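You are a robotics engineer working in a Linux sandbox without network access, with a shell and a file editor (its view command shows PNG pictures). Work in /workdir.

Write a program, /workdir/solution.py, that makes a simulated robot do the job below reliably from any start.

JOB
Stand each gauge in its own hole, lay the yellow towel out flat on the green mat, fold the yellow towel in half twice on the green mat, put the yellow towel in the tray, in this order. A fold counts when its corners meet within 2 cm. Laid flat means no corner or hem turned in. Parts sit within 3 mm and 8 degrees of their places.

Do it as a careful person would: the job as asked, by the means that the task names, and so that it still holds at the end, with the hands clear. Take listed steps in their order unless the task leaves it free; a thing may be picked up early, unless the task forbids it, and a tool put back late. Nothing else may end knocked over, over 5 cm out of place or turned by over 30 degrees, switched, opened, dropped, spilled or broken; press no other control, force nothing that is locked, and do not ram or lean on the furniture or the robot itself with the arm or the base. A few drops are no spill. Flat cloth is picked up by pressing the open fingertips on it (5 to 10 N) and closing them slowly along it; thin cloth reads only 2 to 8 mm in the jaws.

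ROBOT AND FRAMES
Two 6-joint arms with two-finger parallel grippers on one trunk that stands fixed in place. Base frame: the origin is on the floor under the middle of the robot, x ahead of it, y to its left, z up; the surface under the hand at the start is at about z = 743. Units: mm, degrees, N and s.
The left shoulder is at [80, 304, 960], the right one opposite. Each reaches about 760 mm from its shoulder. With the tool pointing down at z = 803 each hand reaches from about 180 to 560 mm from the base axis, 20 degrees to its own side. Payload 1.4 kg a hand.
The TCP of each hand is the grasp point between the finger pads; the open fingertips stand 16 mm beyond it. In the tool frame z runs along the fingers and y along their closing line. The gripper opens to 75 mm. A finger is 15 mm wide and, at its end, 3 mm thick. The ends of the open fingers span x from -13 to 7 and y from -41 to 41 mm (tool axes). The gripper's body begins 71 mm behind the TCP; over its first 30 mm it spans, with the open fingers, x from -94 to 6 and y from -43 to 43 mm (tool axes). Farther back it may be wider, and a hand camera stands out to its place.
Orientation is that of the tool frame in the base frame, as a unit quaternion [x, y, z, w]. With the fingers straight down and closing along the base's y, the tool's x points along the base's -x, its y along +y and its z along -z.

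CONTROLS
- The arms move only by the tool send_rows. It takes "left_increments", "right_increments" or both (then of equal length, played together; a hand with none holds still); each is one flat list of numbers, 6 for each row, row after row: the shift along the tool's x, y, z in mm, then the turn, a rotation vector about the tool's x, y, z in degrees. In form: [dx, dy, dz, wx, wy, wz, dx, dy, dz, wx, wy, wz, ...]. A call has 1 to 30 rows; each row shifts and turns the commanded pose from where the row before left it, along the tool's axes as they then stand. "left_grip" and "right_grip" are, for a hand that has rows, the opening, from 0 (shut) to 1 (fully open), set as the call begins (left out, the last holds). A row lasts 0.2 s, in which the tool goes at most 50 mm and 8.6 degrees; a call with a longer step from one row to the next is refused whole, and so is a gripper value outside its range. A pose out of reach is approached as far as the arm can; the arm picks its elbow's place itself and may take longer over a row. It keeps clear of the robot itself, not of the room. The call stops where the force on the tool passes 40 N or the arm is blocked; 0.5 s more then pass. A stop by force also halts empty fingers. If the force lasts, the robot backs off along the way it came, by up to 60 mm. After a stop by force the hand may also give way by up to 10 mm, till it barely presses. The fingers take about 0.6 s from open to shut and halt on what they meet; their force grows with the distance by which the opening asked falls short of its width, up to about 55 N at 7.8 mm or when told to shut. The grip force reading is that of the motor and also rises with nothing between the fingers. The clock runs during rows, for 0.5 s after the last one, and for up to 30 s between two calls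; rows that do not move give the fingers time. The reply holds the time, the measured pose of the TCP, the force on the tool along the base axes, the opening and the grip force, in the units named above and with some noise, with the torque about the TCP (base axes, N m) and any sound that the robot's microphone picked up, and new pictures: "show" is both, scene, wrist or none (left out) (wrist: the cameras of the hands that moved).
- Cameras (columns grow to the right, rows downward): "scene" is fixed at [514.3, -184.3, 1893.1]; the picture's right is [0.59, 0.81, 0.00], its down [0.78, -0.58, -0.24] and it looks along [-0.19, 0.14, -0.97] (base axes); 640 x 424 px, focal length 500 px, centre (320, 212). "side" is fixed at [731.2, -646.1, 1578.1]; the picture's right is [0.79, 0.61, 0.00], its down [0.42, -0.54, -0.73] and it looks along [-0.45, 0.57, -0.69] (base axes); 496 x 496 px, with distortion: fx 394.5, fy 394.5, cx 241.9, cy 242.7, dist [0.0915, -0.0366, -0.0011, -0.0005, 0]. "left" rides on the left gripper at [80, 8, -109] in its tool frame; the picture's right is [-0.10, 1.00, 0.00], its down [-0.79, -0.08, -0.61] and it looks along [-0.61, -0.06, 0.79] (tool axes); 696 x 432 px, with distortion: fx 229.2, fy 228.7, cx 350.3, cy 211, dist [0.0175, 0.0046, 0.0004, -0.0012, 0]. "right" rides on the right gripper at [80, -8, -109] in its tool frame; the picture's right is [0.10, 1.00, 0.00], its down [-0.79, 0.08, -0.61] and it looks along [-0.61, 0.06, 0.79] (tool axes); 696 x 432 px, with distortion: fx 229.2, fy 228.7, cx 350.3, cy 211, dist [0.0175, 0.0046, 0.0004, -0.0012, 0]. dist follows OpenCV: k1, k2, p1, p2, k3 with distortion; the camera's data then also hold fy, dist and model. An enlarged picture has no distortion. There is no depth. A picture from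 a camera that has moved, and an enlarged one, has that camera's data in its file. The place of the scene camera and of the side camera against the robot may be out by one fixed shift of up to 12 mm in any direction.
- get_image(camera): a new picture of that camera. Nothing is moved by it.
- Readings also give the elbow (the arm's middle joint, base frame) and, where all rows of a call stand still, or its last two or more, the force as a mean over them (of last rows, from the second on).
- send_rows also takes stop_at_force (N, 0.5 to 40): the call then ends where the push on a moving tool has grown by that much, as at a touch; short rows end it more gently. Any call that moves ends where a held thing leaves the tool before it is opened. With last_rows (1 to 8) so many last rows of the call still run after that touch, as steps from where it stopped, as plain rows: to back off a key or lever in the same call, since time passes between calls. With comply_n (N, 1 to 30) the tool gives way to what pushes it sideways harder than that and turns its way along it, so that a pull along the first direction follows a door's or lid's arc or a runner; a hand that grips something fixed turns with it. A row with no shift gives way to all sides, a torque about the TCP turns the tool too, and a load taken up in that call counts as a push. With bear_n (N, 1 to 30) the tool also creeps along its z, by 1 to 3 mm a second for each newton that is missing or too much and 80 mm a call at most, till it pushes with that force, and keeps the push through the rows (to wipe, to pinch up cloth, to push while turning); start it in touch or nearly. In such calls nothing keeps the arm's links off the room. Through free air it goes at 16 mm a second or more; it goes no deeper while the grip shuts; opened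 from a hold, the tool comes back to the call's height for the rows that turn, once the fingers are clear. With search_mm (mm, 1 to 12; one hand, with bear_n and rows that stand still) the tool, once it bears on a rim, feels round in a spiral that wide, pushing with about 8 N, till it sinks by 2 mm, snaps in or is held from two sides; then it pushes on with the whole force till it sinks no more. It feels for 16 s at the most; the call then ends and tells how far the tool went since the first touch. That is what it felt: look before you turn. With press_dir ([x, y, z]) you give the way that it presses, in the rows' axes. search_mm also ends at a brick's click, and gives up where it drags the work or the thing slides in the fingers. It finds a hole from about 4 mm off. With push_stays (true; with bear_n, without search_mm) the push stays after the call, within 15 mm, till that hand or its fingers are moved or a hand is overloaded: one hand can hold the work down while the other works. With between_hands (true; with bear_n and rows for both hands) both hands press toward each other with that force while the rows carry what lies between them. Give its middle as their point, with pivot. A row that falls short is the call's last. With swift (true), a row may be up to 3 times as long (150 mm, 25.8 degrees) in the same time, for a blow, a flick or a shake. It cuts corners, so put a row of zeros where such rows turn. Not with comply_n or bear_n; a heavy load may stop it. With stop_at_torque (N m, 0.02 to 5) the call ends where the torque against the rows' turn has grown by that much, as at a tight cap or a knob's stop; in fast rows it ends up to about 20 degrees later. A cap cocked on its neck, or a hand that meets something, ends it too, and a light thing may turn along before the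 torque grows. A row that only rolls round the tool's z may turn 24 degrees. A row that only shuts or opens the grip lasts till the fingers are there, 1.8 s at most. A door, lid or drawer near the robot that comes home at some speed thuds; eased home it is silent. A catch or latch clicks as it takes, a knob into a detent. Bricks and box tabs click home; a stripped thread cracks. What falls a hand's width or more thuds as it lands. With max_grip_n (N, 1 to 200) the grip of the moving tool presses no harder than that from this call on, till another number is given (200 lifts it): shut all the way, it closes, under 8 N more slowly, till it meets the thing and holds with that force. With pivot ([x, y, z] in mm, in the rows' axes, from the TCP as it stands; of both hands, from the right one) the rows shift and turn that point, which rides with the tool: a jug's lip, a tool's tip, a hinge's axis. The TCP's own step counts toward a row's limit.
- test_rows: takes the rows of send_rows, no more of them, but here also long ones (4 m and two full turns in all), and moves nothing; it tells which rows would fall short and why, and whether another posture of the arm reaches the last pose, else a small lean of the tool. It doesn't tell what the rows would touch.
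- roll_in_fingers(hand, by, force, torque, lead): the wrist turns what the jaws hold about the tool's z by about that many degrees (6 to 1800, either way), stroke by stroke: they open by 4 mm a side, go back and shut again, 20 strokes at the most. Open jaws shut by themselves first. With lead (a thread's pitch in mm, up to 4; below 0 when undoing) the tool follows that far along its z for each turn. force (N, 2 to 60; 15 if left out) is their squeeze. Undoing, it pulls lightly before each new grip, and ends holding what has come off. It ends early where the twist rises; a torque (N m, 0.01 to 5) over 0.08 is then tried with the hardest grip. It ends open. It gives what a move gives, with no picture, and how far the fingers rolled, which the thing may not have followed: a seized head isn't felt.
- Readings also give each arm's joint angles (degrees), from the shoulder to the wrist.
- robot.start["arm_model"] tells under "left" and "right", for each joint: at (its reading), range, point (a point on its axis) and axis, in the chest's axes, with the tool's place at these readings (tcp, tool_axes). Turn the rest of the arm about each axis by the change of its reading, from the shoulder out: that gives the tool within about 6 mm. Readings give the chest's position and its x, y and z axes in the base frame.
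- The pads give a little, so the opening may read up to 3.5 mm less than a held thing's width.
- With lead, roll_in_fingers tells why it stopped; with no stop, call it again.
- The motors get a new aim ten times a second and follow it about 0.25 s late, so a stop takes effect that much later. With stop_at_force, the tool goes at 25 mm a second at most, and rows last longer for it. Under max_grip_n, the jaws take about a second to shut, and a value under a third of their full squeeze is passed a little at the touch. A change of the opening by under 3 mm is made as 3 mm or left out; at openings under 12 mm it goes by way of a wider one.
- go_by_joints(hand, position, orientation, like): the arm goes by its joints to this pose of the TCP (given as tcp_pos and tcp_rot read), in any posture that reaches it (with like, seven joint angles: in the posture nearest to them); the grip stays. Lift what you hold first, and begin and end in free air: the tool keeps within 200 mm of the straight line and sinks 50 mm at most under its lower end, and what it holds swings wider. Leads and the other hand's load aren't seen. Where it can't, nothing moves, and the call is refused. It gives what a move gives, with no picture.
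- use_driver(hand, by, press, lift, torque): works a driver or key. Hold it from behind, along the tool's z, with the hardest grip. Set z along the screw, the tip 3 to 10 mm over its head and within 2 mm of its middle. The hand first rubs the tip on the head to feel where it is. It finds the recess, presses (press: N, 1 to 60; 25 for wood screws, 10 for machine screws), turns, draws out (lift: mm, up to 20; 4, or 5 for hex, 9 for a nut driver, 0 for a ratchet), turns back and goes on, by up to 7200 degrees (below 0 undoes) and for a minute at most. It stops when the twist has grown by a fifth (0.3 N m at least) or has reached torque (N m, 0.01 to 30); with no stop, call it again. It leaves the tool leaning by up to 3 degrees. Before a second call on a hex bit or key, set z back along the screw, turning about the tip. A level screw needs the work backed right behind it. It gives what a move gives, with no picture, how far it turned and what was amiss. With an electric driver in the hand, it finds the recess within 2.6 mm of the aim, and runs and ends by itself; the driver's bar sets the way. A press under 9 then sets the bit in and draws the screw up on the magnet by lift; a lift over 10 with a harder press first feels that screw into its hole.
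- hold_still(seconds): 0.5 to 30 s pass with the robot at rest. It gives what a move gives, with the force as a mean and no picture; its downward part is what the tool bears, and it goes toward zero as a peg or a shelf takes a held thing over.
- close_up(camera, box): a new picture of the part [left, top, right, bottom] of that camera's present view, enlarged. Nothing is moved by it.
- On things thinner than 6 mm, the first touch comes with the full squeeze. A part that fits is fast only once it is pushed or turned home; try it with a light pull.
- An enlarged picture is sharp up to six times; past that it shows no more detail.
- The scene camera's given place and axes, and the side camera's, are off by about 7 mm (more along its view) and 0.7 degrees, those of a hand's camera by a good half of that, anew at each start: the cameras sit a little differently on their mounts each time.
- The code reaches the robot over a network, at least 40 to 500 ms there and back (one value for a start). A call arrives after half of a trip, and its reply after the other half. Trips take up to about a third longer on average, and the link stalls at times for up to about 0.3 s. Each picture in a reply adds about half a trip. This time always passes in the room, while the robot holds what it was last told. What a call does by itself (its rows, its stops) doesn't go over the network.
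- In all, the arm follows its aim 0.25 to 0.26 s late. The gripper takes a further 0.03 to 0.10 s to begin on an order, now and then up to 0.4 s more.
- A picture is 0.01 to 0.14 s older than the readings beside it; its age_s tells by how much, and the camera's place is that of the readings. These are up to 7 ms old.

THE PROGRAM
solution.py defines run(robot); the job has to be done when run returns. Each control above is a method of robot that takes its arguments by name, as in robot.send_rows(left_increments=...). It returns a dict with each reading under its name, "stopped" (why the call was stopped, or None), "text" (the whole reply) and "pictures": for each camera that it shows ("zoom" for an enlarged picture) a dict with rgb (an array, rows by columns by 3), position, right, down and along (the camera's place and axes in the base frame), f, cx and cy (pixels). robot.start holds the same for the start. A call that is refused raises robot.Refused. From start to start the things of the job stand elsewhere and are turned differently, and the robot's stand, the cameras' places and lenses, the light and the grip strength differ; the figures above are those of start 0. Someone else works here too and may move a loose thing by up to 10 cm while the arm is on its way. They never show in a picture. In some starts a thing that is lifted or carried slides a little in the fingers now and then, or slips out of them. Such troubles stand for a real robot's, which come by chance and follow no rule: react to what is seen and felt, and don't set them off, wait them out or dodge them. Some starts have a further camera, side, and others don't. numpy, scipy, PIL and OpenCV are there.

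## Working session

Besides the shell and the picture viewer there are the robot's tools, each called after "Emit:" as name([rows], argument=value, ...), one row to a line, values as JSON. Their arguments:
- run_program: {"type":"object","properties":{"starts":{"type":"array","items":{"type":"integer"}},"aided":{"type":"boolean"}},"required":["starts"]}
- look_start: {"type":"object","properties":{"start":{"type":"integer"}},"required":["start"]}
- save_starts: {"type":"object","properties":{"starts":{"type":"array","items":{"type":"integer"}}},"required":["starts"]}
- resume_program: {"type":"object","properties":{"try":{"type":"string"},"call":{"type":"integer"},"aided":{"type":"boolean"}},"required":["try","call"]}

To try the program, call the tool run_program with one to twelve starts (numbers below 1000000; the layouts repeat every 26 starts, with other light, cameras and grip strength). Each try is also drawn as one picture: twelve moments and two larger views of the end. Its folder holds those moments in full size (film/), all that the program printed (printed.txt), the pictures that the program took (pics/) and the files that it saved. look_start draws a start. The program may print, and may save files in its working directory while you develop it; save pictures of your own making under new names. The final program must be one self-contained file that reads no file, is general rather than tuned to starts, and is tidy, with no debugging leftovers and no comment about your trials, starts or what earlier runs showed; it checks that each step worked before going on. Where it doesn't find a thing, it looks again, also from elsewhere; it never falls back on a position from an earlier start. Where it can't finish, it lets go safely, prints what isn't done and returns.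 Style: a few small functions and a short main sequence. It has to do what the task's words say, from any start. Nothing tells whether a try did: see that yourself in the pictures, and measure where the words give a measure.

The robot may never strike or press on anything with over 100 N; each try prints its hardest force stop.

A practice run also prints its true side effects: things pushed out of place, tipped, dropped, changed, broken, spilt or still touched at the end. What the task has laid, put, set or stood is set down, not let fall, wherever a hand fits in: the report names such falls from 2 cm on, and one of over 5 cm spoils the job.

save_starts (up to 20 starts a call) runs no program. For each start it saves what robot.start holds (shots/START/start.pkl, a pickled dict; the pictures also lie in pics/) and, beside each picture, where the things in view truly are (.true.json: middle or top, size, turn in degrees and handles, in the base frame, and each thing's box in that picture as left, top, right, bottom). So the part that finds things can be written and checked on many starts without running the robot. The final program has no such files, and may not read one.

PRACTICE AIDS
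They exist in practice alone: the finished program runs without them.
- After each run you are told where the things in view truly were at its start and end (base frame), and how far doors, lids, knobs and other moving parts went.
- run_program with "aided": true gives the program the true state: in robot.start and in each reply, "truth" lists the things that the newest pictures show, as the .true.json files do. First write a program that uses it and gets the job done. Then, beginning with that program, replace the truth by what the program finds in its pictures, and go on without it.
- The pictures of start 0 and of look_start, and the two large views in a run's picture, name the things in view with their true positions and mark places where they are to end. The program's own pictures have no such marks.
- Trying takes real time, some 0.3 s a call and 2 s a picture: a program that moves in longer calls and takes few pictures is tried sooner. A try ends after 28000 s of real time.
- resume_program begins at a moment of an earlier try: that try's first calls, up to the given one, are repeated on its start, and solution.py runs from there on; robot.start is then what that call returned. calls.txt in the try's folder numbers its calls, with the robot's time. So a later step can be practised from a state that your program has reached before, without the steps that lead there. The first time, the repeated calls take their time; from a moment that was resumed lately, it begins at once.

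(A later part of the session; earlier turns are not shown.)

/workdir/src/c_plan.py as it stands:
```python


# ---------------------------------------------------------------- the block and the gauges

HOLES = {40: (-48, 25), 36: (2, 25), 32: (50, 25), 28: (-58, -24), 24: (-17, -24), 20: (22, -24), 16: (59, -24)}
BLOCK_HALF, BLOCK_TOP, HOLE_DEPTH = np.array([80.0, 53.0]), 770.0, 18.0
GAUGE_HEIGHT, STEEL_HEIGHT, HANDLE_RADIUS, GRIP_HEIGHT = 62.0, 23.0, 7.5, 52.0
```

```bash
cd /workdir && cat bt.sh build.sh && wc -l src/*.py && cat queue.txt
```

```text
#!/bin/bash
./build.sh a_core.py b_calib.py c_plan.py d_see.py e_gauges.py g_see.py h_hold.py i_fold.py dev.py y0.py y4.py $1
#!/bin/bash
cd /workdir/src; cat "$@" > ../solution.py; python3 -m py_compile ../solution.py
   449 src/a_core.py
   132 src/b_calib.py
     7 src/c_plan.py
   173 src/d_see.py
    73 src/dev.py
   454 src/e_gauges.py
   288 src/f_towel.py
   176 src/g_see.py
   400 src/h_hold.py
   213 src/i_fold.py
    87 src/w0.py
    16 src/w1.py
    29 src/w2.py
    80 src/w3.py
    72 src/w4.py
    40 src/w5.py
    25 src/x1.py
    56 src/x2.py
    18 src/x3.py
    55 src/x4.py
    31 src/x5.py
     7 src/x6.py
    25 src/y0.py
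    59 src/y1.py
   104 src/y2.py
    21 src/y3.py
    67 src/y4.py
    32 src/z1.py
    37 src/z10.py
    36 src/z11.py
    52 src/z12.py
    24 src/z13.py
    46 src/z14.py
    58 src/z15.py
    33 src/z16.py
     8 src/z17.py
    20 src/z18.py
    39 src/z19.py
    14 src/z2.py
    47 src/z20.py
    77 src/z21.py
    48 src/z22.py
    54 src/z23.py
    65 src/z24.py
    76 src/z25.py
    35 src/z26.py
    31 src/z27.py
    44 src/z28.py
    11 src/z29.py
     6 src/z3.py
    57 src/z30.py
    65 src/z31.py
    63 src/z32.py
    15 src/z4.py
     8 src/z5.py
    11 src/z6.py
     8 src/z7.py
     7 src/z8.py
    13 src/z9.py
  4297 total
```

```bash
cd /workdir && cat src/a_core.py src/b_calib.py
```

```text
from itertools import permutations, product

import cv2
import numpy as np
from scipy import ndimage
from scipy.optimize import least_squares, linear_sum_assignment
from scipy.spatial.transform import Rotation

TABLE_Z, MAT_Z, MAT_HALF = 740.0, 743.0, 260.0
UP = np.array([0.0, 0.0, 1.0])


class Failed(Exception):
    """A step could not be done."""


# ---------------------------------------------------------------- geometry

def rot(x=0.0, y=0.0, z=0.0):
    return cv2.Rodrigues(np.radians([x, y, z]).astype(float))[0]


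def rotvec(R):
    """Rotation vector in degrees, exact for tiny turns too."""
    v = np.array([R[2, 1] - R[1, 2], R[0, 2] - R[2, 0], R[1, 0] - R[0, 1]]) / 2
    if np.trace(R) > 2.99:
        return np.degrees(v * (1 + v @ v / 6))
    return np.degrees(cv2.Rodrigues(R)[0].ravel())


def frame(p=(0, 0, 0), R=None):
    T = np.eye(4)
    T[:3, 3] = p
    T[:3, :3] = np.eye(3) if R is None else R
    return T


def twist(x):
    return frame(x[:3], rot(*x[3:6]))


def flat(x, y, yaw, z=0.0):
    return frame((x, y, z), rot(z=yaw))


def inv(T):
    return frame(-T[:3, :3].T @ T[:3, 3], T[:3, :3].T)


def apply(T, points):
    return np.asarray(points, float) @ T[:3, :3].T + T[:3, 3]


def shifted(T, by):
    return frame(T[:3, 3] + by, T[:3, :3])


def blend(A, B, t):
    turn = rot(*(t * rotvec(A[:3, :3].T @ B[:3, :3])))
    return frame(A[:3, 3] + t * (B[:3, 3] - A[:3, 3]), A[:3, :3] @ turn)


def unit(v):
    return v / (np.linalg.norm(v, axis=-1, keepdims=True) + 1e-12)


def dist(a, b):
    return np.linalg.norm(np.subtract(a, b), axis=-1)


def heading(v):
    return np.degrees(np.arctan2(v[1], v[0]))


def toward(angle):
    return np.array([np.cos(np.radians(angle)), np.sin(np.radians(angle))])


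def wrap(angle):
    return (angle + 180) % 360 - 180


def tool(p, yaw=0.0, tilt=0.0):
    """Tool pose with level jaws, the fingers leaning by tilt from straight down toward yaw."""
    return frame(p, rot(z=yaw) @ rot(y=-tilt) @ np.diag([-1.0, 1.0, -1.0]))


# ---------------------------------------------------------------- cameras

class View:
    """A picture with the pose of its camera."""

    def __init__(self, pic):
        self.rgb = pic["rgb"]
        u, _, vt = np.linalg.svd(np.array([pic["right"], pic["down"], pic["along"]]).T)
        self.pose = self.read = frame(pic["position"], u @ vt)
        self.f = pic["f"]
        self.K = np.array([[self.f, 0, pic["cx"]], [0, pic.get("fy", self.f), pic["cy"]], [0, 0, 1.0]])
        self.dist = np.array(pic.get("dist", np.zeros(5)), float)

    @property
    def eye(self):
        return self.pose[:3, 3]

    def pixels(self, points, pose=None):
        p = apply(inv(self.pose if pose is None else pose), points)
        x, y = p[..., 0] / np.maximum(p[..., 2], 1), p[..., 1] / np.maximum(p[..., 2], 1)
        k1, k2, p1, p2, k3 = self.dist
        r = np.minimum(x * x + y * y, 6.0)
        g = 1 + r * (k1 + r * (k2 + r * k3))
        u, v = x * g + 2 * p1 * x * y + p2 * (r + 2 * x * x), y * g + p1 * (r + 2 * y * y) + 2 * p2 * x * y
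        return np.stack([self.f * u + self.K[0, 2] - 0.5, self.K[1, 1] * v + self.K[1, 2] - 0.5], -1)

    def rays(self, pixels):
        """Unit rays in the camera's own axes."""
        n = cv2.undistortPoints(np.asarray(pixels, float).reshape(-1, 1, 2) + 0.5, self.K, self.dist).reshape(-1, 2)
        return unit(np.c_[n, np.ones(len(n))])

    def on_level(self, pixels, z):
        d = self.rays(pixels) @ self.pose[:3, :3].T
        return self.eye + d * ((z - self.eye[2]) / np.minimum(d[:, 2], -1e-3))[:, None]

    def shows(self, pixels, margin=0):
        size = np.array(self.rgb.shape[1::-1])
        return ((pixels >= margin) & (pixels <= size - 1 - margin)).all(-1)

    def from_above(self, image, centre, half, z, step):
        """The image laid onto a level plane: columns along x, rows along y."""
        g = np.arange(-half, half, step)
        x, y = np.meshgrid(g + centre[0], g + centre[1])
        m = self.pixels(np.dstack([x, y, np.full_like(x, z)])).astype(np.float32)
        return cv2.remap(image, m[..., 0], m[..., 1], cv2.INTER_LINEAR)


def sample(image, pixels):
    return ndimage.map_coordinates(image, [pixels[..., 1], pixels[..., 0]], order=1, mode="nearest")


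class Colours:
    """Masks of the things' colours in a picture."""

    def __init__(self, rgb, blur=0.8):
        r, g, b = cv2.GaussianBlur(rgb.astype(np.float32), (0, 0), blur).transpose(2, 0, 1)
        self.light = (r + g + b) / 3
        total = r + g + b + 15
        self.greenness, self.warmth = (g - (r + b) / 2) / total, (r - b) / total
        self.redness, self.yellowness = (r - g) / total, (g - b) / total
        self.green = (self.greenness > 0.04) & (self.redness < -0.04)
        self.red = (self.redness > 0.22) & (self.yellowness < 0.08)
        self.yellow = (self.yellowness > 0.15) & (self.redness > 0)
        self.oak = (self.warmth > 0.06) & (self.yellowness > 0.015) & (self.redness > 0) & ~self.red & ~self.yellow


def blobs(mask, least):
    """The connected parts of a mask, the largest first."""
    _, labels, stats, _ = cv2.connectedComponentsWithStats(mask.astype(np.uint8))
    order = 1 + np.argsort(-stats[1:, cv2.CC_STAT_AREA])
    return [labels == i for i in order if stats[i, cv2.CC_STAT_AREA] >= least]


def outline(mask):
    contours, _ = cv2.findContours(mask.astype(np.uint8), cv2.RETR_EXTERNAL, cv2.CHAIN_APPROX_NONE)
    return max(contours, key=cv2.contourArea)[:, 0].astype(float)


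def find_edges(field, pixels, normals, reach):
    """Where the field falls most steeply along each normal: the pixels, and by how much it falls."""
    s = np.arange(-reach - 1, reach + 1.01, 0.25)
    values = sample(field, pixels[:, None] + s[:, None] * normals[:, None])
    fall = values[:, :-8] - values[:, 8:]
    near = np.abs(np.arange(fall.shape[1]) - fall.argmax(1)[:, None]) < 7
    weight = np.clip(fall - 0.6 * fall.max(1, keepdims=True), 0, None) * near
    return pixels + normals * (weight @ s[4:-4] / (weight.sum(1) + 1e-9))[:, None], fall.max(1)


# ---------------------------------------------------------------- arms

SHOULDER_OUT, UPPER_ARM, FOREARM, WRIST_DROP, ELBOW_STRAIGHT = 20.0, 264.0, 252.3, 74.0, 13.76
WRIST_IN_TOOL = np.array([-44.0, 0.0, -166.3])
JOINT_LOW = np.array([-140.0, -80.0, 29.0, -86.0, -86.0, -116.0])
JOINT_HIGH = np.array([140.0, 115.0, 170.0, 86.0, 86.0, 116.0])
PLAY = np.array([0.165, 0, 0, 0, 0, 0])  # degrees by which a joint trails its motor
SOFTNESS = np.array([0.72, 0.72, 0.72, 5.7, 5.7, 5.7])  # degrees for each N m
BEAM = (flat(50, 0, 0), (112, 432), 0, 885)
# Balls (x, y, z, radius) in the tool frame that cover the fingers, the gripper's body, the wrist and the camera.
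HAND = np.array([(x, side * y, z, r) for side in (1, -1) for x, y, z, r in (
    (3, 14, 12, 5), (-9, 14, 12, 5), (-5, 16, -5, 11), (-10, 20, -35, 16), (-15, 30, -75, 22), (-65, 25, -90, 30))]
    + [(-44, 0, -130, 40), (-44, 0, -166, 45), (30, 4, -109, 10), (55, 6, -109, 8), (80, 8, -109, 17)], float)


def clearance(T, things, balls=HAND):
    """The least gap between the hand and the things, each an upright rounded box: (place, half size, radius, top)."""
    centres, gaps = apply(T, balls[:, :3]), []
    for place, half, radius, top in things:
        out = np.linalg.norm(np.maximum(np.abs(apply(inv(place), centres)[:, :2]) - half, 0), axis=1) - radius
        gaps.append(np.hypot(np.maximum(out, 0), np.maximum(centres[:, 2] - top, 0)))
    return (np.array(gaps) - balls[:, 3]).min()


class Arm:
    """Kinematics of one arm. Its errors: six joint offsets, a shift of its base, and the seat of its camera."""

    def __init__(self, name, start):
        self.name = name
        self.side = 1 if name == "left" else -1
        points = np.add(start["arm_model"][name]["point"], start["chest position"])
        self.base = np.r_[points[0, :2], points[1, 2]]
        self.errors, self.command, self.load, self.sag = np.zeros(15), None, 0.0, np.zeros(6)
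        self.held, self.wrong_way = None, 0
        self.usual, self.lately, self.run, self.q = np.zeros((2, 6)), np.zeros((2, 6)), np.zeros(6), np.zeros(6)
        self.read(start)
        self.mount = inv(self.forward(self.motors)) @ View(start["pictures"][name]).read

    def read(self, reply):
        turn = Rotation.from_quat(reply[self.name + "_tcp_rot"]).as_matrix()
        self.follow(frame(reply[self.name + "_tcp_pos"], turn))
        self.width, self.angles = reply[self.name + "_width"], list(reply[self.name + "_joint angles"])

    def follow(self, T):
        """Takes in the tool's pose as the motors tell it."""
        self.motors = self.solve(T)
        self.q = np.clip(self.q, self.motors - PLAY, self.motors + PLAY)

    def forward(self, q):
        a, b, c = np.radians([q[1], q[1] + q[2] - ELBOW_STRAIGHT, q[1] + q[2] + q[3] - 180])
        out = SHOULDER_OUT + UPPER_ARM * np.sin(a) + FOREARM * np.sin(b) - WRIST_DROP * np.sin(c)
        up = UPPER_ARM * np.cos(a) + FOREARM * np.cos(b) - WRIST_DROP * np.cos(c)
        R = rot(z=q[0]) @ rot(y=np.degrees(c)) @ rot(x=q[4]) @ rot(z=q[5]) @ np.diag([-1.0, 1.0, -1.0])
        return frame(self.base + np.r_[out * toward(q[0]), up] - R @ WRIST_IN_TOOL, R)

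    def solve(self, T):
        wrist = apply(T, WRIST_IN_TOOL) - self.base
        M = rot(z=-heading(wrist)) @ T[:3, :3] @ np.diag([-1.0, 1.0, -1.0])
        pitch = np.arctan2(M[0, 2], M[2, 2])
        out = np.hypot(*wrist[:2]) - SHOULDER_OUT + WRIST_DROP * np.sin(pitch)
        up = wrist[2] + WRIST_DROP * np.cos(pitch)
        cosine = (out ** 2 + up ** 2 - UPPER_ARM ** 2 - FOREARM ** 2) / (2 * UPPER_ARM * FOREARM)
        bend = np.arccos(np.clip(cosine, -1, 1))
        lift = np.arctan2(out, up) - np.arctan2(FOREARM * np.sin(bend), UPPER_ARM + FOREARM * np.cos(bend))
        q = np.degrees([0, lift, bend, pitch - lift - bend, -np.arcsin(np.clip(M[1, 2], -1, 1)),
                        np.arctan2(M[1, 0], M[1, 1])])
        return q + [heading(wrist), 0, ELBOW_STRAIGHT - 100 * max(cosine - 1, 0), 180 - ELBOW_STRAIGHT, 0, 0]

    def true_pose(self, q, errors):
        return shifted(self.forward(q + errors[:6]), errors[6:9])

    def true_camera(self, q, errors):
        return self.true_pose(q, errors) @ self.mount @ twist(errors[9:])

    @property
    def pose(self):
        return self.true_pose(self.q, self.errors)

    @property
    def at(self):
        return self.pose[:3, 3]

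    def joints(self, T):
        return self.solve(shifted(T, -self.errors[6:9])) - self.errors[:6]

    def margin(self, *poses):
        """Degrees left to the nearest joint limit."""
        q = np.array([self.joints(T) for T in poses])
        return min((q - JOINT_LOW).min(), (JOINT_HIGH - q).min())

    def upright(self, p, yaw, least=0):
        """The pose at p with the least tilt that the arm takes with ease."""
        poses = [tool(p, yaw, tilt) for tilt in range(least, 95, 5)]
        return max(poses, key=lambda T: min(self.margin(T), 4))

    def bearing(self, p):
        return heading(np.subtract(p[:2], self.base[:2]))

    def lead(self, q, way):
        """Degrees by which each joint's aim has to lie ahead of it to move it that way (1 or -1)."""
        out = dist(apply(self.forward(q), WRIST_IN_TOOL)[:2], self.base[:2]) / 500
        friction = np.array([0.42, 0.1 + 1.8 * out, 0.95, 1.25, 1.15, 0.8])
        return way * (friction + PLAY) - [0, 0.25, 0.2, 0.15, 0, 0] + np.where(way > 0, *(self.usual + self.lately))

    def aims(self, path):
        """Joint aims that make the joints follow the path in spite of their friction and the load."""
        aims, last, lead = [self.command], self.q, np.clip(self.command - self.sag - self.q, -4, 4)
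        for q in np.clip(path, JOINT_LOW, JOINT_HIGH):
            way, share = np.where(q > last, 1, -1), np.minimum(np.abs(q - last) / 0.1, 1)
            self.lately = self.lately * np.exp(-np.abs(q - last) / 3)
            self.run = np.where(way * self.run > 0, self.run, self.run * (1 - share)) + q - last
            lead = lead + share * (self.lead(q, way) - lead)
            levers = np.degrees([self.forward(q + turn)[2, 3] - self.forward(q)[2, 3] for turn in np.eye(6)]) / 1000
            self.sag = SOFTNESS * levers * self.load
            aims.append(q + lead + self.sag)
            last = q
        self.command, self.q = aims[-1], last - self.run
        return aims

    def learn(self, before):
        """After a free move, the joints that moved show how much lead they take."""
        way = np.where(self.run > 0, 1, -1)
        more = np.clip(self.command - self.sag - self.q - self.lead(self.q, way), -0.8, 0.8)
        sure = ((np.abs(self.q - before) > 0.15) | (more * way > 0)) & (np.abs(self.run) > 0.1)
        sure = np.array([way > 0, way < 0]) & sure
        self.lately = self.lately + sure * more
        lasting = 0.15 * sure * self.lately
        self.usual, self.lately = self.usual + lasting, self.lately - lasting


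def steps_between(A, B, mm, degrees):
    return max(dist(A[:3, 3], B[:3, 3]) / mm, np.linalg.norm(rotvec(A[:3, :3].T @ B[:3, :3])) / degrees)


def eased(path):
    """The path from its second point on, slowing down at the end."""
    return path[1:-1] + [path[-1] + share * (path[-2] - path[-1]) for share in (0.4, 0.1, 0)]


def row(A, B):
    step = inv(A) @ B
    return [float(v) for v in np.r_[step[:3, 3], rotvec(step[:3, :3])]]


class Rig:
    """The robot: two arms, their cameras and the fixed cameras."""

    def __init__(self, robot):
        self.robot = robot
        self.left, self.right = self.arms = [Arm(name, robot.start) for name in ("left", "right")]
        self.plain = {name: View(pic) for name, pic in robot.start["pictures"].items()}
        self.fixed = {name: view.read for name, view in self.plain.items() if name in ("scene", "side")}
        self.mat, self.tray, self.block = None, None, None

    def call(self, control, **arguments):
        reply = getattr(self.robot, control)(**arguments)
        for arm in self.arms:
            arm.read(reply)
        return reply

    def camera(self, name):
        arm = self.left if name == "left" else self.right
        return self.fixed[name] if name in self.fixed else arm.true_camera(arm.q, arm.errors)

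    def look(self, camera, around=None, margin=8):
        """A picture; with points given, enlarged to the part that shows them."""
        if around is None:
            view = View(self.robot.get_image(camera=camera)["pictures"][camera])
        else:
            pixels = self.plain[camera].pixels(around, self.camera(camera))
            size = np.array(self.plain[camera].rgb.shape[1::-1])
            middle = np.clip((pixels.min(0) + pixels.max(0)) / 2, 0, size)
            half = np.maximum((pixels.max(0) - pixels.min(0)) / 2 + margin, size / 12)
            box = np.r_[np.maximum(middle - half, 0), np.minimum(middle + half, size)]
            view = View(self.robot.close_up(camera=camera, box=[int(v) for v in box])["pictures"]["zoom"])
        for arm in self.arms:
            if arm.name == camera:
                arm.follow(view.read @ inv(arm.mount))
                view.q = arm.q
        view.pose = self.camera(camera)
        return view

    def take_command(self, arm):
        """Aims the arm at where it stands, so that the pose which the rows start from is known."""
        T, arm.command = arm.forward(arm.q + arm.sag), arm.q + arm.sag
        try:
            self.call("go_by_joints", hand=arm.name, position=T[:3, 3].tolist(), like=arm.angles,
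                      orientation=Rotation.from_matrix(T[:3, :3]).as_quat().tolist())
        except self.robot.Refused as e:
            DEBUG('refused', e)

    def play(self, paths, grips=None, rest=2, pressing=False, **options):
        """Runs joint paths of equal length, one point a row."""
        for arm in paths:
            if arm.command is None:
                self.take_command(arm)
        if rest:
            paths = {arm: eased([arm.q] + path) for arm, path in paths.items()}
        before = {arm: arm.q for arm in paths}
        aims = {arm: arm.aims(path) for arm, path in paths.items()}
        rows = {arm: [] for arm in paths}
        for k in range(len(next(iter(paths.values())))):
            ends = {arm: (arm.forward(q[k]), arm.forward(q[k + 1])) for arm, q in aims.items()}
            n = 1 + int(max(steps_between(A, B, 49, 8.4) for A, B in ends.values()))
            for arm, (A, B) in ends.items():
                rows[arm] += [row(blend(A, B, i / n), blend(A, B, (i + 1) / n)) for i in range(n)]
        for arm in paths:
            rows[arm] += [[0.0] * 6] * rest
        for arm, width in (grips or {}).items():
            options[arm.name + "_grip"] = float(np.clip(width / 75, 0, 1))
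        for k in range(0, len(next(iter(rows.values()))), 30):
            part = {arm.name + "_increments": sum(r[k:k + 30], []) for arm, r in rows.items()}
            stopped = self.call("send_rows", **part, **options)["stopped"]
            if stopped:
                for arm in paths:
                    arm.command = None
                raise Failed(stopped)
        for arm, path in paths.items():
            DEBUG_MOVE(arm, paths[arm], rest, pressing)
        off = {arm: np.abs(arm.q - np.clip(path[-1], JOINT_LOW, JOINT_HIGH)).max() for arm, path in paths.items()}
        if max(off.values()) > 15:
            DEBUG('held back', off.values())
            for arm in paths:
                arm.command = None
            raise Failed("an arm was held back")
        for arm in paths if rest and not pressing else ():
            if off[arm] < 2.5:
                arm.learn(before[arm])
            else:
                OUT('astray', arm.name, paths[arm][-1], arm.q - paths[arm][-1])
                arm.command = None

    def move(self, routes, speed=200.0, wiggle=0.0, **options):
        """Takes each hand straight from pose to pose of its route, all in step, swaying sideways by wiggle mm."""
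        paths, last = {arm: [] for arm in routes}, {arm: arm.pose for arm in routes}
        for k in range(len(next(iter(routes.values())))):
            n = 1 + int(max(steps_between(last[arm], r[k], speed / 5, speed / 28) for arm, r in routes.items()))
            for arm, route in routes.items():
                paths[arm] += [arm.joints(blend(last[arm], route[k], (i + 1) / n)) for i in range(n)]
                last[arm] = route[k]
        for arm, path in paths.items():
            for k, q in enumerate(path[:-1]):
                q[0] += (-1) ** (k // 2) * np.degrees(wiggle / dist(arm.at[:2], arm.base[:2]))
        self.play(paths, **options)

    def swing(self, goals, degrees=7.0, **options):
        """Takes the hands to their goals by turning each joint evenly, without dipping or nearing the robot's beam."""
        turns = {arm: arm.joints(T) - arm.q for arm, T in goals.items()}
        shares = np.linspace(0, 1, 2 + int(np.abs(list(turns.values())).max() / degrees))[1:]
        paths = {arm: [] for arm in goals}
        for arm, goal in goals.items():
            gap = min(30, clearance(arm.pose, [BEAM]), clearance(goal, [BEAM]))
            for t in shares:
                T = arm.true_pose(arm.q + t * turns[arm], arm.errors)
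                dip = (1 - t) * arm.at[2] + t * goal[2, 3] - T[2, 3]
                lifts = [shifted(T, (max(dip, 0) + lift) * UP) for lift in range(0, 100, 10)]
                paths[arm].append(arm.joints(next((T for T in lifts if clearance(T, [BEAM]) > gap - 1), lifts[-1])))
        self.play(paths, **options)

    def settle(self, goals, within=1.5, tries=3):
        """Takes out what is left of the hands' errors after a move."""
        for _ in range(tries):
            off = {arm: [T] for arm, T in goals.items() if steps_between(arm.pose, T, within, within * 0.7) > 1}
            if off:
                self.move(off, 60, rest=1)

    def grip(self, widths, rows=4, **options):
        """Sets the jaws while the hands stand still."""
        still = {arm.name + "_increments": [0.0] * 6 * rows for arm in widths}
        grips = {arm.name + "_grip": float(np.clip(w / 75, 0, 1)) for arm, w in widths.items() if w is not None}
        reply = self.call("send_rows", **still, **grips, **options)
        for arm in widths if reply["stopped"] else ():
            arm.command, arm.load, arm.sag = None, 0.0, np.zeros(6)
        return reply


# ---------------------------------------------------------------- calibration

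FINGERTIPS = np.array([[5.0, 39.8, 15.3], [5.0, -39.8, 15.3]])
USUAL_ERRORS = np.array([0.5, 0.5, 0.5, 2.5, 2, 2, 15, 15, 15, 3, 3, 4, 0.25, 0.25, 0.25])
STATIONS = ((400, 210, 960, -35, 15), (520, 160, 910, -35, 35), (440, 240, 930, -95, 5), (340, 170, 950, -75, 0),
            (300, 230, 980, 10, 0))


def mat_border(view):
    """Rays to the points where the mat's green meets the bare table."""
    c = Colours(view.rgb)
    parts = blobs(c.green, 400)
    if not parts:
        return np.zeros((0, 3))
    green = np.any(parts, axis=0)
    smooth = cv2.GaussianBlur(green.astype(np.float32), (0, 0), 2.5)
    points = np.argwhere(green & ~ndimage.binary_erosion(green))[::3, ::-1].astype(float)
    normals = -unit(np.stack([sample(g, points) for g in np.gradient(smooth)[::-1]], -1))
    points, _ = find_edges(c.greenness, points, normals, 2)
    beyond = points + 5 * normals
    bare = (sample(c.light, beyond) > 0.9 * sample(c.light, points - 5 * normals)) & (sample(c.warmth, beyond) < 0.04)
    return view.rays(points[bare & view.shows(beyond, 3)])


def border_errors(rays, camera, mat):
    """By what angle, in thousandths, each ray passes the edge of the mat nearest to it."""
    T = inv(flat(*mat)) @ camera
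    eye, rays = T[:3, 3], rays @ T[:3, :3].T
    hits = eye + rays * ((MAT_Z - eye[2]) / np.minimum(rays[:, 2], -1e-3))[:, None]
    out = np.eye(3)[np.abs(hits[:, :2]).argmax(1)] * np.sign(hits)
    edge = out * MAT_HALF + np.where(out @ eye > MAT_HALF, TABLE_Z, MAT_Z)[:, None] * UP
    return 1000 * (unit(np.cross(edge - eye, np.cross(UP, out))) * rays).sum(1)


def robust_fit(errors, x, scales):
    for scale in scales:
        x = least_squares(errors, x, loss="cauchy", f_scale=scale, max_nfev=15).x
    return x


def rough_mat(view):
    parts = blobs(Colours(view.rgb).green, 300)
    if not parts:
        raise Failed("the green mat is not in view")
    points = np.vstack([view.on_level(outline(part), MAT_Z)[:, :2] for part in parts])
    points = points[dist(points, np.median(points, axis=0)) < 3 * MAT_HALF]
    (x, y), _, angle = cv2.minAreaRect(points.astype(np.float32))
    return np.array([x, y, (angle + 45) % 90 - 45])


def cameras_over_mat(views, mat):
    """From the mat's edges, for each view of one camera: its pose in the mat's frame, and the weights of its parts."""
    def errors_of(view):
        rays = mat_border(view)
        return lambda x: np.r_[border_errors(rays, view.read @ twist(x), mat), x[:3] / 30, x[3:] / 6]

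    fits = [errors_of(view) for view in views]
    usual = np.median([robust_fit(errors, np.zeros(6), (100, 30)) for errors in fits], axis=0)
    for view, errors in zip(views, fits):
        fit = least_squares(errors, robust_fit(errors, usual, (25, 8)), loss="cauchy", f_scale=1.5)
        spread = 2 * np.linalg.inv(fit.jac.T @ fit.jac) + np.diag([1, 1, 1, 0.04, 0.04, 0.04])
        sound = len(fit.fun) > 60 and np.mean(np.abs(fit.fun) < 3) > 0.8 and dist(fit.x[:3], usual[:3]) < 60
        yield inv(flat(*mat)) @ view.read @ twist(fit.x), np.linalg.cholesky(np.linalg.inv(spread)).T * sound


def fingertip_pixels(views, mount):
    """The ends of the open fingers: they alone stay dark in all the pictures of a hand's camera."""
    light = np.max([Colours(view.rgb, 0.5).light for view in views], axis=0)
    tips = []
    for u, v in views[0].pixels(FINGERTIPS, mount).astype(int):
        patch = cv2.resize(light[v - 24:v + 30, u - 22:u + 22], None, fx=4, fy=4, interpolation=cv2.INTER_CUBIC)
        dark = patch < (np.percentile(patch, 5) + np.percentile(patch[:100], 12)) / 2
        points = np.argwhere(blobs(dark, 1)[0])[:, ::-1]
        top = points[:, 1].min()
        tips.append((np.array([points[points[:, 1] < top + 8, 0].mean(), top]) - 1.5) / 4 + [u - 22, v - 24])
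    return np.array(tips)


def fit_arms(arms, views, mat):
    """The errors of both arms and the place of the mat that best explain what the hand cameras saw."""
    seen = {arm: [(view.q, *found) for view, found in zip(views[arm], cameras_over_mat(views[arm], mat))]
            for arm in arms}
    tips = {arm: fingertip_pixels(views[arm], arm.mount) for arm in arms}

    def arm_errors(arm, x, mat):
        each = []
        for q, pose, weights in seen[arm]:
            off = inv(flat(*mat) @ pose) @ arm.true_camera(q, x)
            each.append(weights @ np.r_[off[:3, 3], rotvec(off[:3, :3])])
        fingers = views[arm][0].pixels(FINGERTIPS, arm.mount @ twist(x[9:])) - tips[arm]
        ahead = tool(np.r_[arm.base[:2] + [330, 0], 850])
        drift = arm.true_pose(arm.solve(ahead), x)[:3, 3] - ahead[:3, 3]
        return np.r_[np.concatenate(each), fingers.ravel() / 0.4, drift / 5, x / USUAL_ERRORS]

    def errors(x):
        return np.concatenate([arm_errors(arm, x[15 * k:15 * k + 15], x[30:]) for k, arm in enumerate(arms)])

    x = robust_fit(errors, np.r_[np.zeros(30), mat], (50, 10, 2))
    DEBUG('calib', x[30:], np.sqrt(np.mean(errors(x) ** 2)), *[sum(w.any() for _, _, w in seen[a]) for a in arms])
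    if min(sum(weights.any() for _, _, weights in seen[arm]) for arm in arms) < 3:
        raise Failed("the hand cameras can't make out the edges of the mat")
    return x[:30].reshape(2, 15), x[30:]


def calibrate(rig):
    """Finds the mat, and from views of its edges how the arms and cameras truly stand."""
    mat = rough_mat(rig.plain["scene"])
    views = {arm: [] for arm in rig.arms}
    for x, y, z, yaw, tilt in STATIONS:
        rig.swing({arm: tool((x, mat[1] + arm.side * y, z), arm.side * yaw, tilt) for arm in rig.arms},
                  rest=4, grips=dict.fromkeys(rig.arms, 75))
        for arm in rig.arms:
            views[arm].append(rig.look(arm.name))
    (rig.left.errors, rig.right.errors), rig.mat = fit_arms(rig.arms, views, mat)
    rig.swing({arm: parked(arm) for arm in rig.arms})
    for camera in rig.fixed:
        view = rig.look(camera)
        rays = mat_border(view)

        def errors(x):
            return np.r_[border_errors(rays, view.read @ twist(x), rig.mat), x[:3] / 8, x[3:] / 0.6]

        x = robust_fit(errors, np.zeros(6), (40, 10, 2))
        rig.fixed[camera] = view.read @ twist(x)
        if np.median(np.abs(errors(x))) > 0.5: DEBUG(camera, x, np.median(np.abs(errors(x))), len(rays))


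def parked(arm):
    """A pose that leaves the table free to be seen."""
    return tool((170, arm.side * 540, 1000), arm.side * 65, 5)
```

```bash
cd /workdir && cat src/c_plan.py src/d_see.py
```

```text
# ---------------------------------------------------------------- the block and the gauges

HOLES = {40: (-48, 25), 36: (2, 25), 32: (50, 25), 28: (-58, -24), 24: (-17, -24), 20: (22, -24), 16: (59, -24)}
BLOCK_HALF, BLOCK_TOP, HOLE_DEPTH = np.array([80.0, 53.0]), 770.0, 18.0
GAUGE_HEIGHT, STEEL_HEIGHT, HANDLE_RADIUS, GRIP_HEIGHT = 62.0, 23.0, 7.5, 52.0


def circle(radius, z, centre=(0, 0)):
    return np.c_[centre + radius * toward(np.arange(0, 360, 12)).T, np.full(30, z)]


def column(p, radius, low, high):
    return np.vstack([circle(radius, z, p[:2]) for z in (low, high)])


def rectangle(half, z):
    return np.c_[np.multiply(half, [(-1, -1), (-1, 1), (1, 1), (1, -1)]), np.full(4, z)]


def edge_points(loop, step):
    """Points along a closed loop, each with the loop's direction there."""
    edges = [(a, b, 1 + int(dist(a, b) / step)) for a, b in zip(loop, np.roll(loop, -1, axis=0))]
    return np.array([np.r_[a + (b - a) * (k + 0.5) / n, unit(b - a)] for a, b, n in edges for k in range(n)])


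BLOCK = np.vstack([rectangle(BLOCK_HALF, 0), rectangle(BLOCK_HALF, TABLE_Z - BLOCK_TOP)])
HANDLE = np.vstack([circle(7.37, 28.1), circle(7.37, 61), circle(6.4, 61.9)])
NECK = column((0, 0), 4.9, STEEL_HEIGHT, 30)


def silhouette(view, T, points):
    """The corners of a convex body's outline in this view, in order."""
    return points[cv2.convexHull(view.pixels(apply(T, points)).astype(np.float32), returnPoints=False).ravel()]


def covered(view, bodies):
    """The mask of where these convex bodies appear."""
    mask = np.zeros(view.rgb.shape[:2], np.uint8)
    for points in bodies:
        if (apply(inv(view.pose), points)[:, 2] > 5).all():
            cv2.fillConvexPoly(mask, np.int32(view.pixels(silhouette(view, frame(), points))), 1)
    return mask > 0


def finger_bodies(arm):
    corners = [(x, arm.width / 2 + y, z) for y in (-1, 5) for x, z in ((-14, 18), (9, 18))]
    corners += [(x, arm.width / 2 + y, -71) for y in (-1, 32) for x in (-60, 10)]
    return [apply(arm.pose, np.multiply(corners, (1, side, 1))) for side in (1, -1)]


def handle_body(G):
    return apply(G, column((0, 0), HANDLE_RADIUS + 2.5, STEEL_HEIGHT - 3, GAUGE_HEIGHT + 3))


def steel_body(G, size):
    return apply(G, column((0, 0), size / 2 + 2.5, 0 if G[2, 3] > BLOCK_TOP - 9 else 15, STEEL_HEIGHT + 2))


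def block_edges(view, T):
    """The outline of the block, and the rims of its holes or of the gauges that stand in them."""
    edges = [edge_points(silhouette(view, T, BLOCK), 4)]
    for size, at in HOLES.items():
        handle = view.pixels(apply(T, column(at, 4, 16, 34)))
        filled = np.mean(sample(view.rgb[..., 0], handle) > 2.0 * sample(view.rgb[..., 1], handle)) > 0.7
        edges.append(edge_points(circle(size / 2, 5, at) if filled else circle(size / 2 + 0.55, 0, at), 3))
    return np.vstack(edges)


def handle_edges(view, T):
    """The outline of a gauge's red handle and neck, as seen in this view."""
    loops = [silhouette(view, T, part) for part in (HANDLE, NECK)]
    edges = []
    for loop, other in zip(loops, loops[::-1]):
        own, other = edge_points(loop, 1.5), view.pixels(apply(T, other)).astype(np.float32)
        edges += [edge for edge, pixel in zip(own, view.pixels(apply(T, own[:, :3])))
                  if cv2.pointPolygonTest(other, tuple(pixel), False) < 0]
    return np.array(edges)


def fit_edges(view, field, T, edges_of, freedom, reaches, within, pivot=np.zeros(3)):
    """Moves a model till its edges lie where the field falls. Gives its pose and the share of edges within so many mm.

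    The freedom is how far it may shift, how far it may turn about the pivot, and how far the edges may be blurred."""
    def pose(x):
        return T @ frame(pivot) @ twist(x) @ frame(-pivot)

    def gaps(x):
        return ((view.pixels(apply(pose(x), edges[good, :3])) - found[good]) * normals[good]).sum(1) / scale - x[6]

    def errors(x):
        off = gaps(x) / max(0.15 * reach, 0.3 / scale)
        return np.r_[np.sign(off) * np.sqrt(np.log1p(off ** 2) / 2), x / freedom]

    x, scale = np.zeros(7), view.f / dist(view.eye, apply(T, pivot))
    for reach in reaches:
        edges = edges_of(view, pose(x))
        pixels = view.pixels(apply(pose(x), edges[:, :3]))
        normals = unit(view.pixels(apply(pose(x), edges[:, :3] + 0.1 * edges[:, 3:])) - pixels)[:, ::-1] * [1, -1]
        found, fall = find_edges(field, pixels, normals, max(reach * scale, 1.5))
        shown = view.shows(pixels, 3) & np.isfinite(fall)
        good = shown & (fall > 0.07)
        x = least_squares(errors, x, max_nfev=12, x_scale=freedom).x
    return pose(x), np.sum(np.abs(gaps(x)) < max(within, 0.6 / scale)) / max(shown.sum(), 0.25 * len(edges))


def oak_field(view, around, hiding=()):
    """About 1 on the block's top, less in its holes and beside it, and unknown behind what hides it."""
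    r, g, b = cv2.GaussianBlur(view.rgb.astype(np.float32), (0, 0), 0.8).transpose(2, 0, 1)
    field = np.clip(np.minimum(r - b, 3 * (g - b)), 0, None) * (g - b < 0.25 * (r + g + b))
    colours = Colours(view.rgb)
    near = view.from_above(field * colours.oak, around, 130, BLOCK_TOP, 3)
    hidden = covered(view, hiding) | ndimage.binary_dilation(ndimage.binary_fill_holes(colours.red), iterations=2)
    return np.where(hidden, np.nan, field / (np.percentile(near[near > 5], 75) if (near > 5).any() else 255))


def fit_block(view, T, hiding=()):
    field = oak_field(view, T[:2, 3], hiding)
    return fit_edges(view, field, T, block_edges, (5, 5, 1, 0.4, 0.4, 1, 0.05), (8, 5, 3, 1.5, 1), 1)


def search_block(view, around, reach, yaws, hiding=()):
    """Tries the pattern of the block's top at every place within reach, then fits the best."""
    field = oak_field(view, around, hiding)
    top = view.from_above(np.nan_to_num(np.clip(field, 0.45, 1.1) - 0.7).astype(np.float32), around, reach + 110, BLOCK_TOP, 2)
    grid = np.dstack(np.meshgrid(*[np.arange(-110, 110, 2)] * 2))
    pattern = (np.abs(grid) < BLOCK_HALF).all(-1).astype(np.float32)
    for size, at in HOLES.items():
        pattern[dist(grid, at) < size / 2] = -0.5
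    pattern -= cv2.GaussianBlur(pattern, (0, 0), 3.5)
    options = []
    for yaw in yaws:
        turned = cv2.warpAffine(pattern, cv2.getRotationMatrix2D((55, 55), -float(yaw), 1), (110, 110))
        _, score, _, at = cv2.minMaxLoc(cv2.matchTemplate(top, turned, cv2.TM_CCORR))
        options.append((score, *(around[:2] + np.multiply(at, 2) - reach), yaw))
    best = flat(*max(options)[1:], BLOCK_TOP)
    return fit_edges(view, field, best, block_edges, (5, 5, 0.4, 0.2, 0.2, 3, 0.05), (8, 5, 3, 1.5, 1), 1)


def red_field(view, hiding=()):
    r, g, b = cv2.GaussianBlur(view.rgb.astype(np.float32), (0, 0), 0.6).transpose(2, 0, 1)
    return np.where(covered(view, hiding), np.nan, np.clip((r - 1.35 * g) / (r + g + b + 30) / 0.2, 0, 1))


def fit_gauge(view, guesses, freedom, hiding=(), blur=0.03):
    """Fits the red handle, from the guess that suits the picture best."""
    def redness(T, points):
        return np.nan_to_num(sample(field, view.pixels(apply(T, points))), nan=0.4).mean()

    field = red_field(view, hiding)
    inside = np.vstack([circle(5, z)[::5] for z in (31, 40, 50, 59)])
    around = np.vstack([circle(5, 67)[::5], circle(14, 34)[::3], circle(14, 56)[::3], circle(3, 17)[::5]])
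    T = max(guesses, key=lambda T: 2 * redness(T, inside) - redness(T, around))
    fits = [fit_edges(view, field, T @ frame(slid * UP), handle_edges, np.r_[freedom, 0.01, blur], (4, 2, 1, 0.7),
                      0.25, GRIP_HEIGHT * UP) for slid in (0, 5, -5)]
    return max(fits, key=lambda fit: fit[1])


# The strokes of the digits: points on a grid that is 6 wide and 9 high.
DIGITS = {"0": "30 11 03 06 18 39 58 66 63 51 30", "1": "02 30 39 09 69", "2": "02 11 30 51 62 54 17 09 69",
          "3": "02 11 30 51 62 53 34 55 67 58 39 18 07", "4": "59 50 40 06 07 67",
          "6": "51 30 11 03 06 18 39 58 66 54 34 05", "8": "34 13 02 11 30 51 62 53 15 07 18 39 58 67 55 34"}


def label(size):
    """The number on a gauge's top, five pixels to the millimetre."""
    image = np.zeros((350, 480), np.float32)
    for left, digit in zip((74, 278), str(size)):
        points = np.array([[int(c) for c in point] for point in DIGITS[digit].split()])
        cv2.polylines(image, [np.int32(points * (21.5, 23) + (left, 72))], False, 1, 44)
    return cv2.GaussianBlur(cv2.resize(image, (48, 35), interpolation=cv2.INTER_AREA), (0, 0), 0.9)


def read_number(view, G):
    """How well each size matches the number on this gauge."""
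    grid = np.dstack(np.meshgrid(np.arange(-7, 7, 0.2), np.arange(6, -6, -0.2), GAUGE_HEIGHT))
    green, labels = view.rgb[..., 1].astype(np.float32), [label(size) for size in HOLES]
    tops = [sample(green, view.pixels(apply(G @ flat(0, 0, yaw), grid))) for yaw in range(0, 360, 6)]
    return np.array([max(cv2.matchTemplate(top, label, cv2.TM_CCOEFF_NORMED).max() for top in tops) for label in labels])
```

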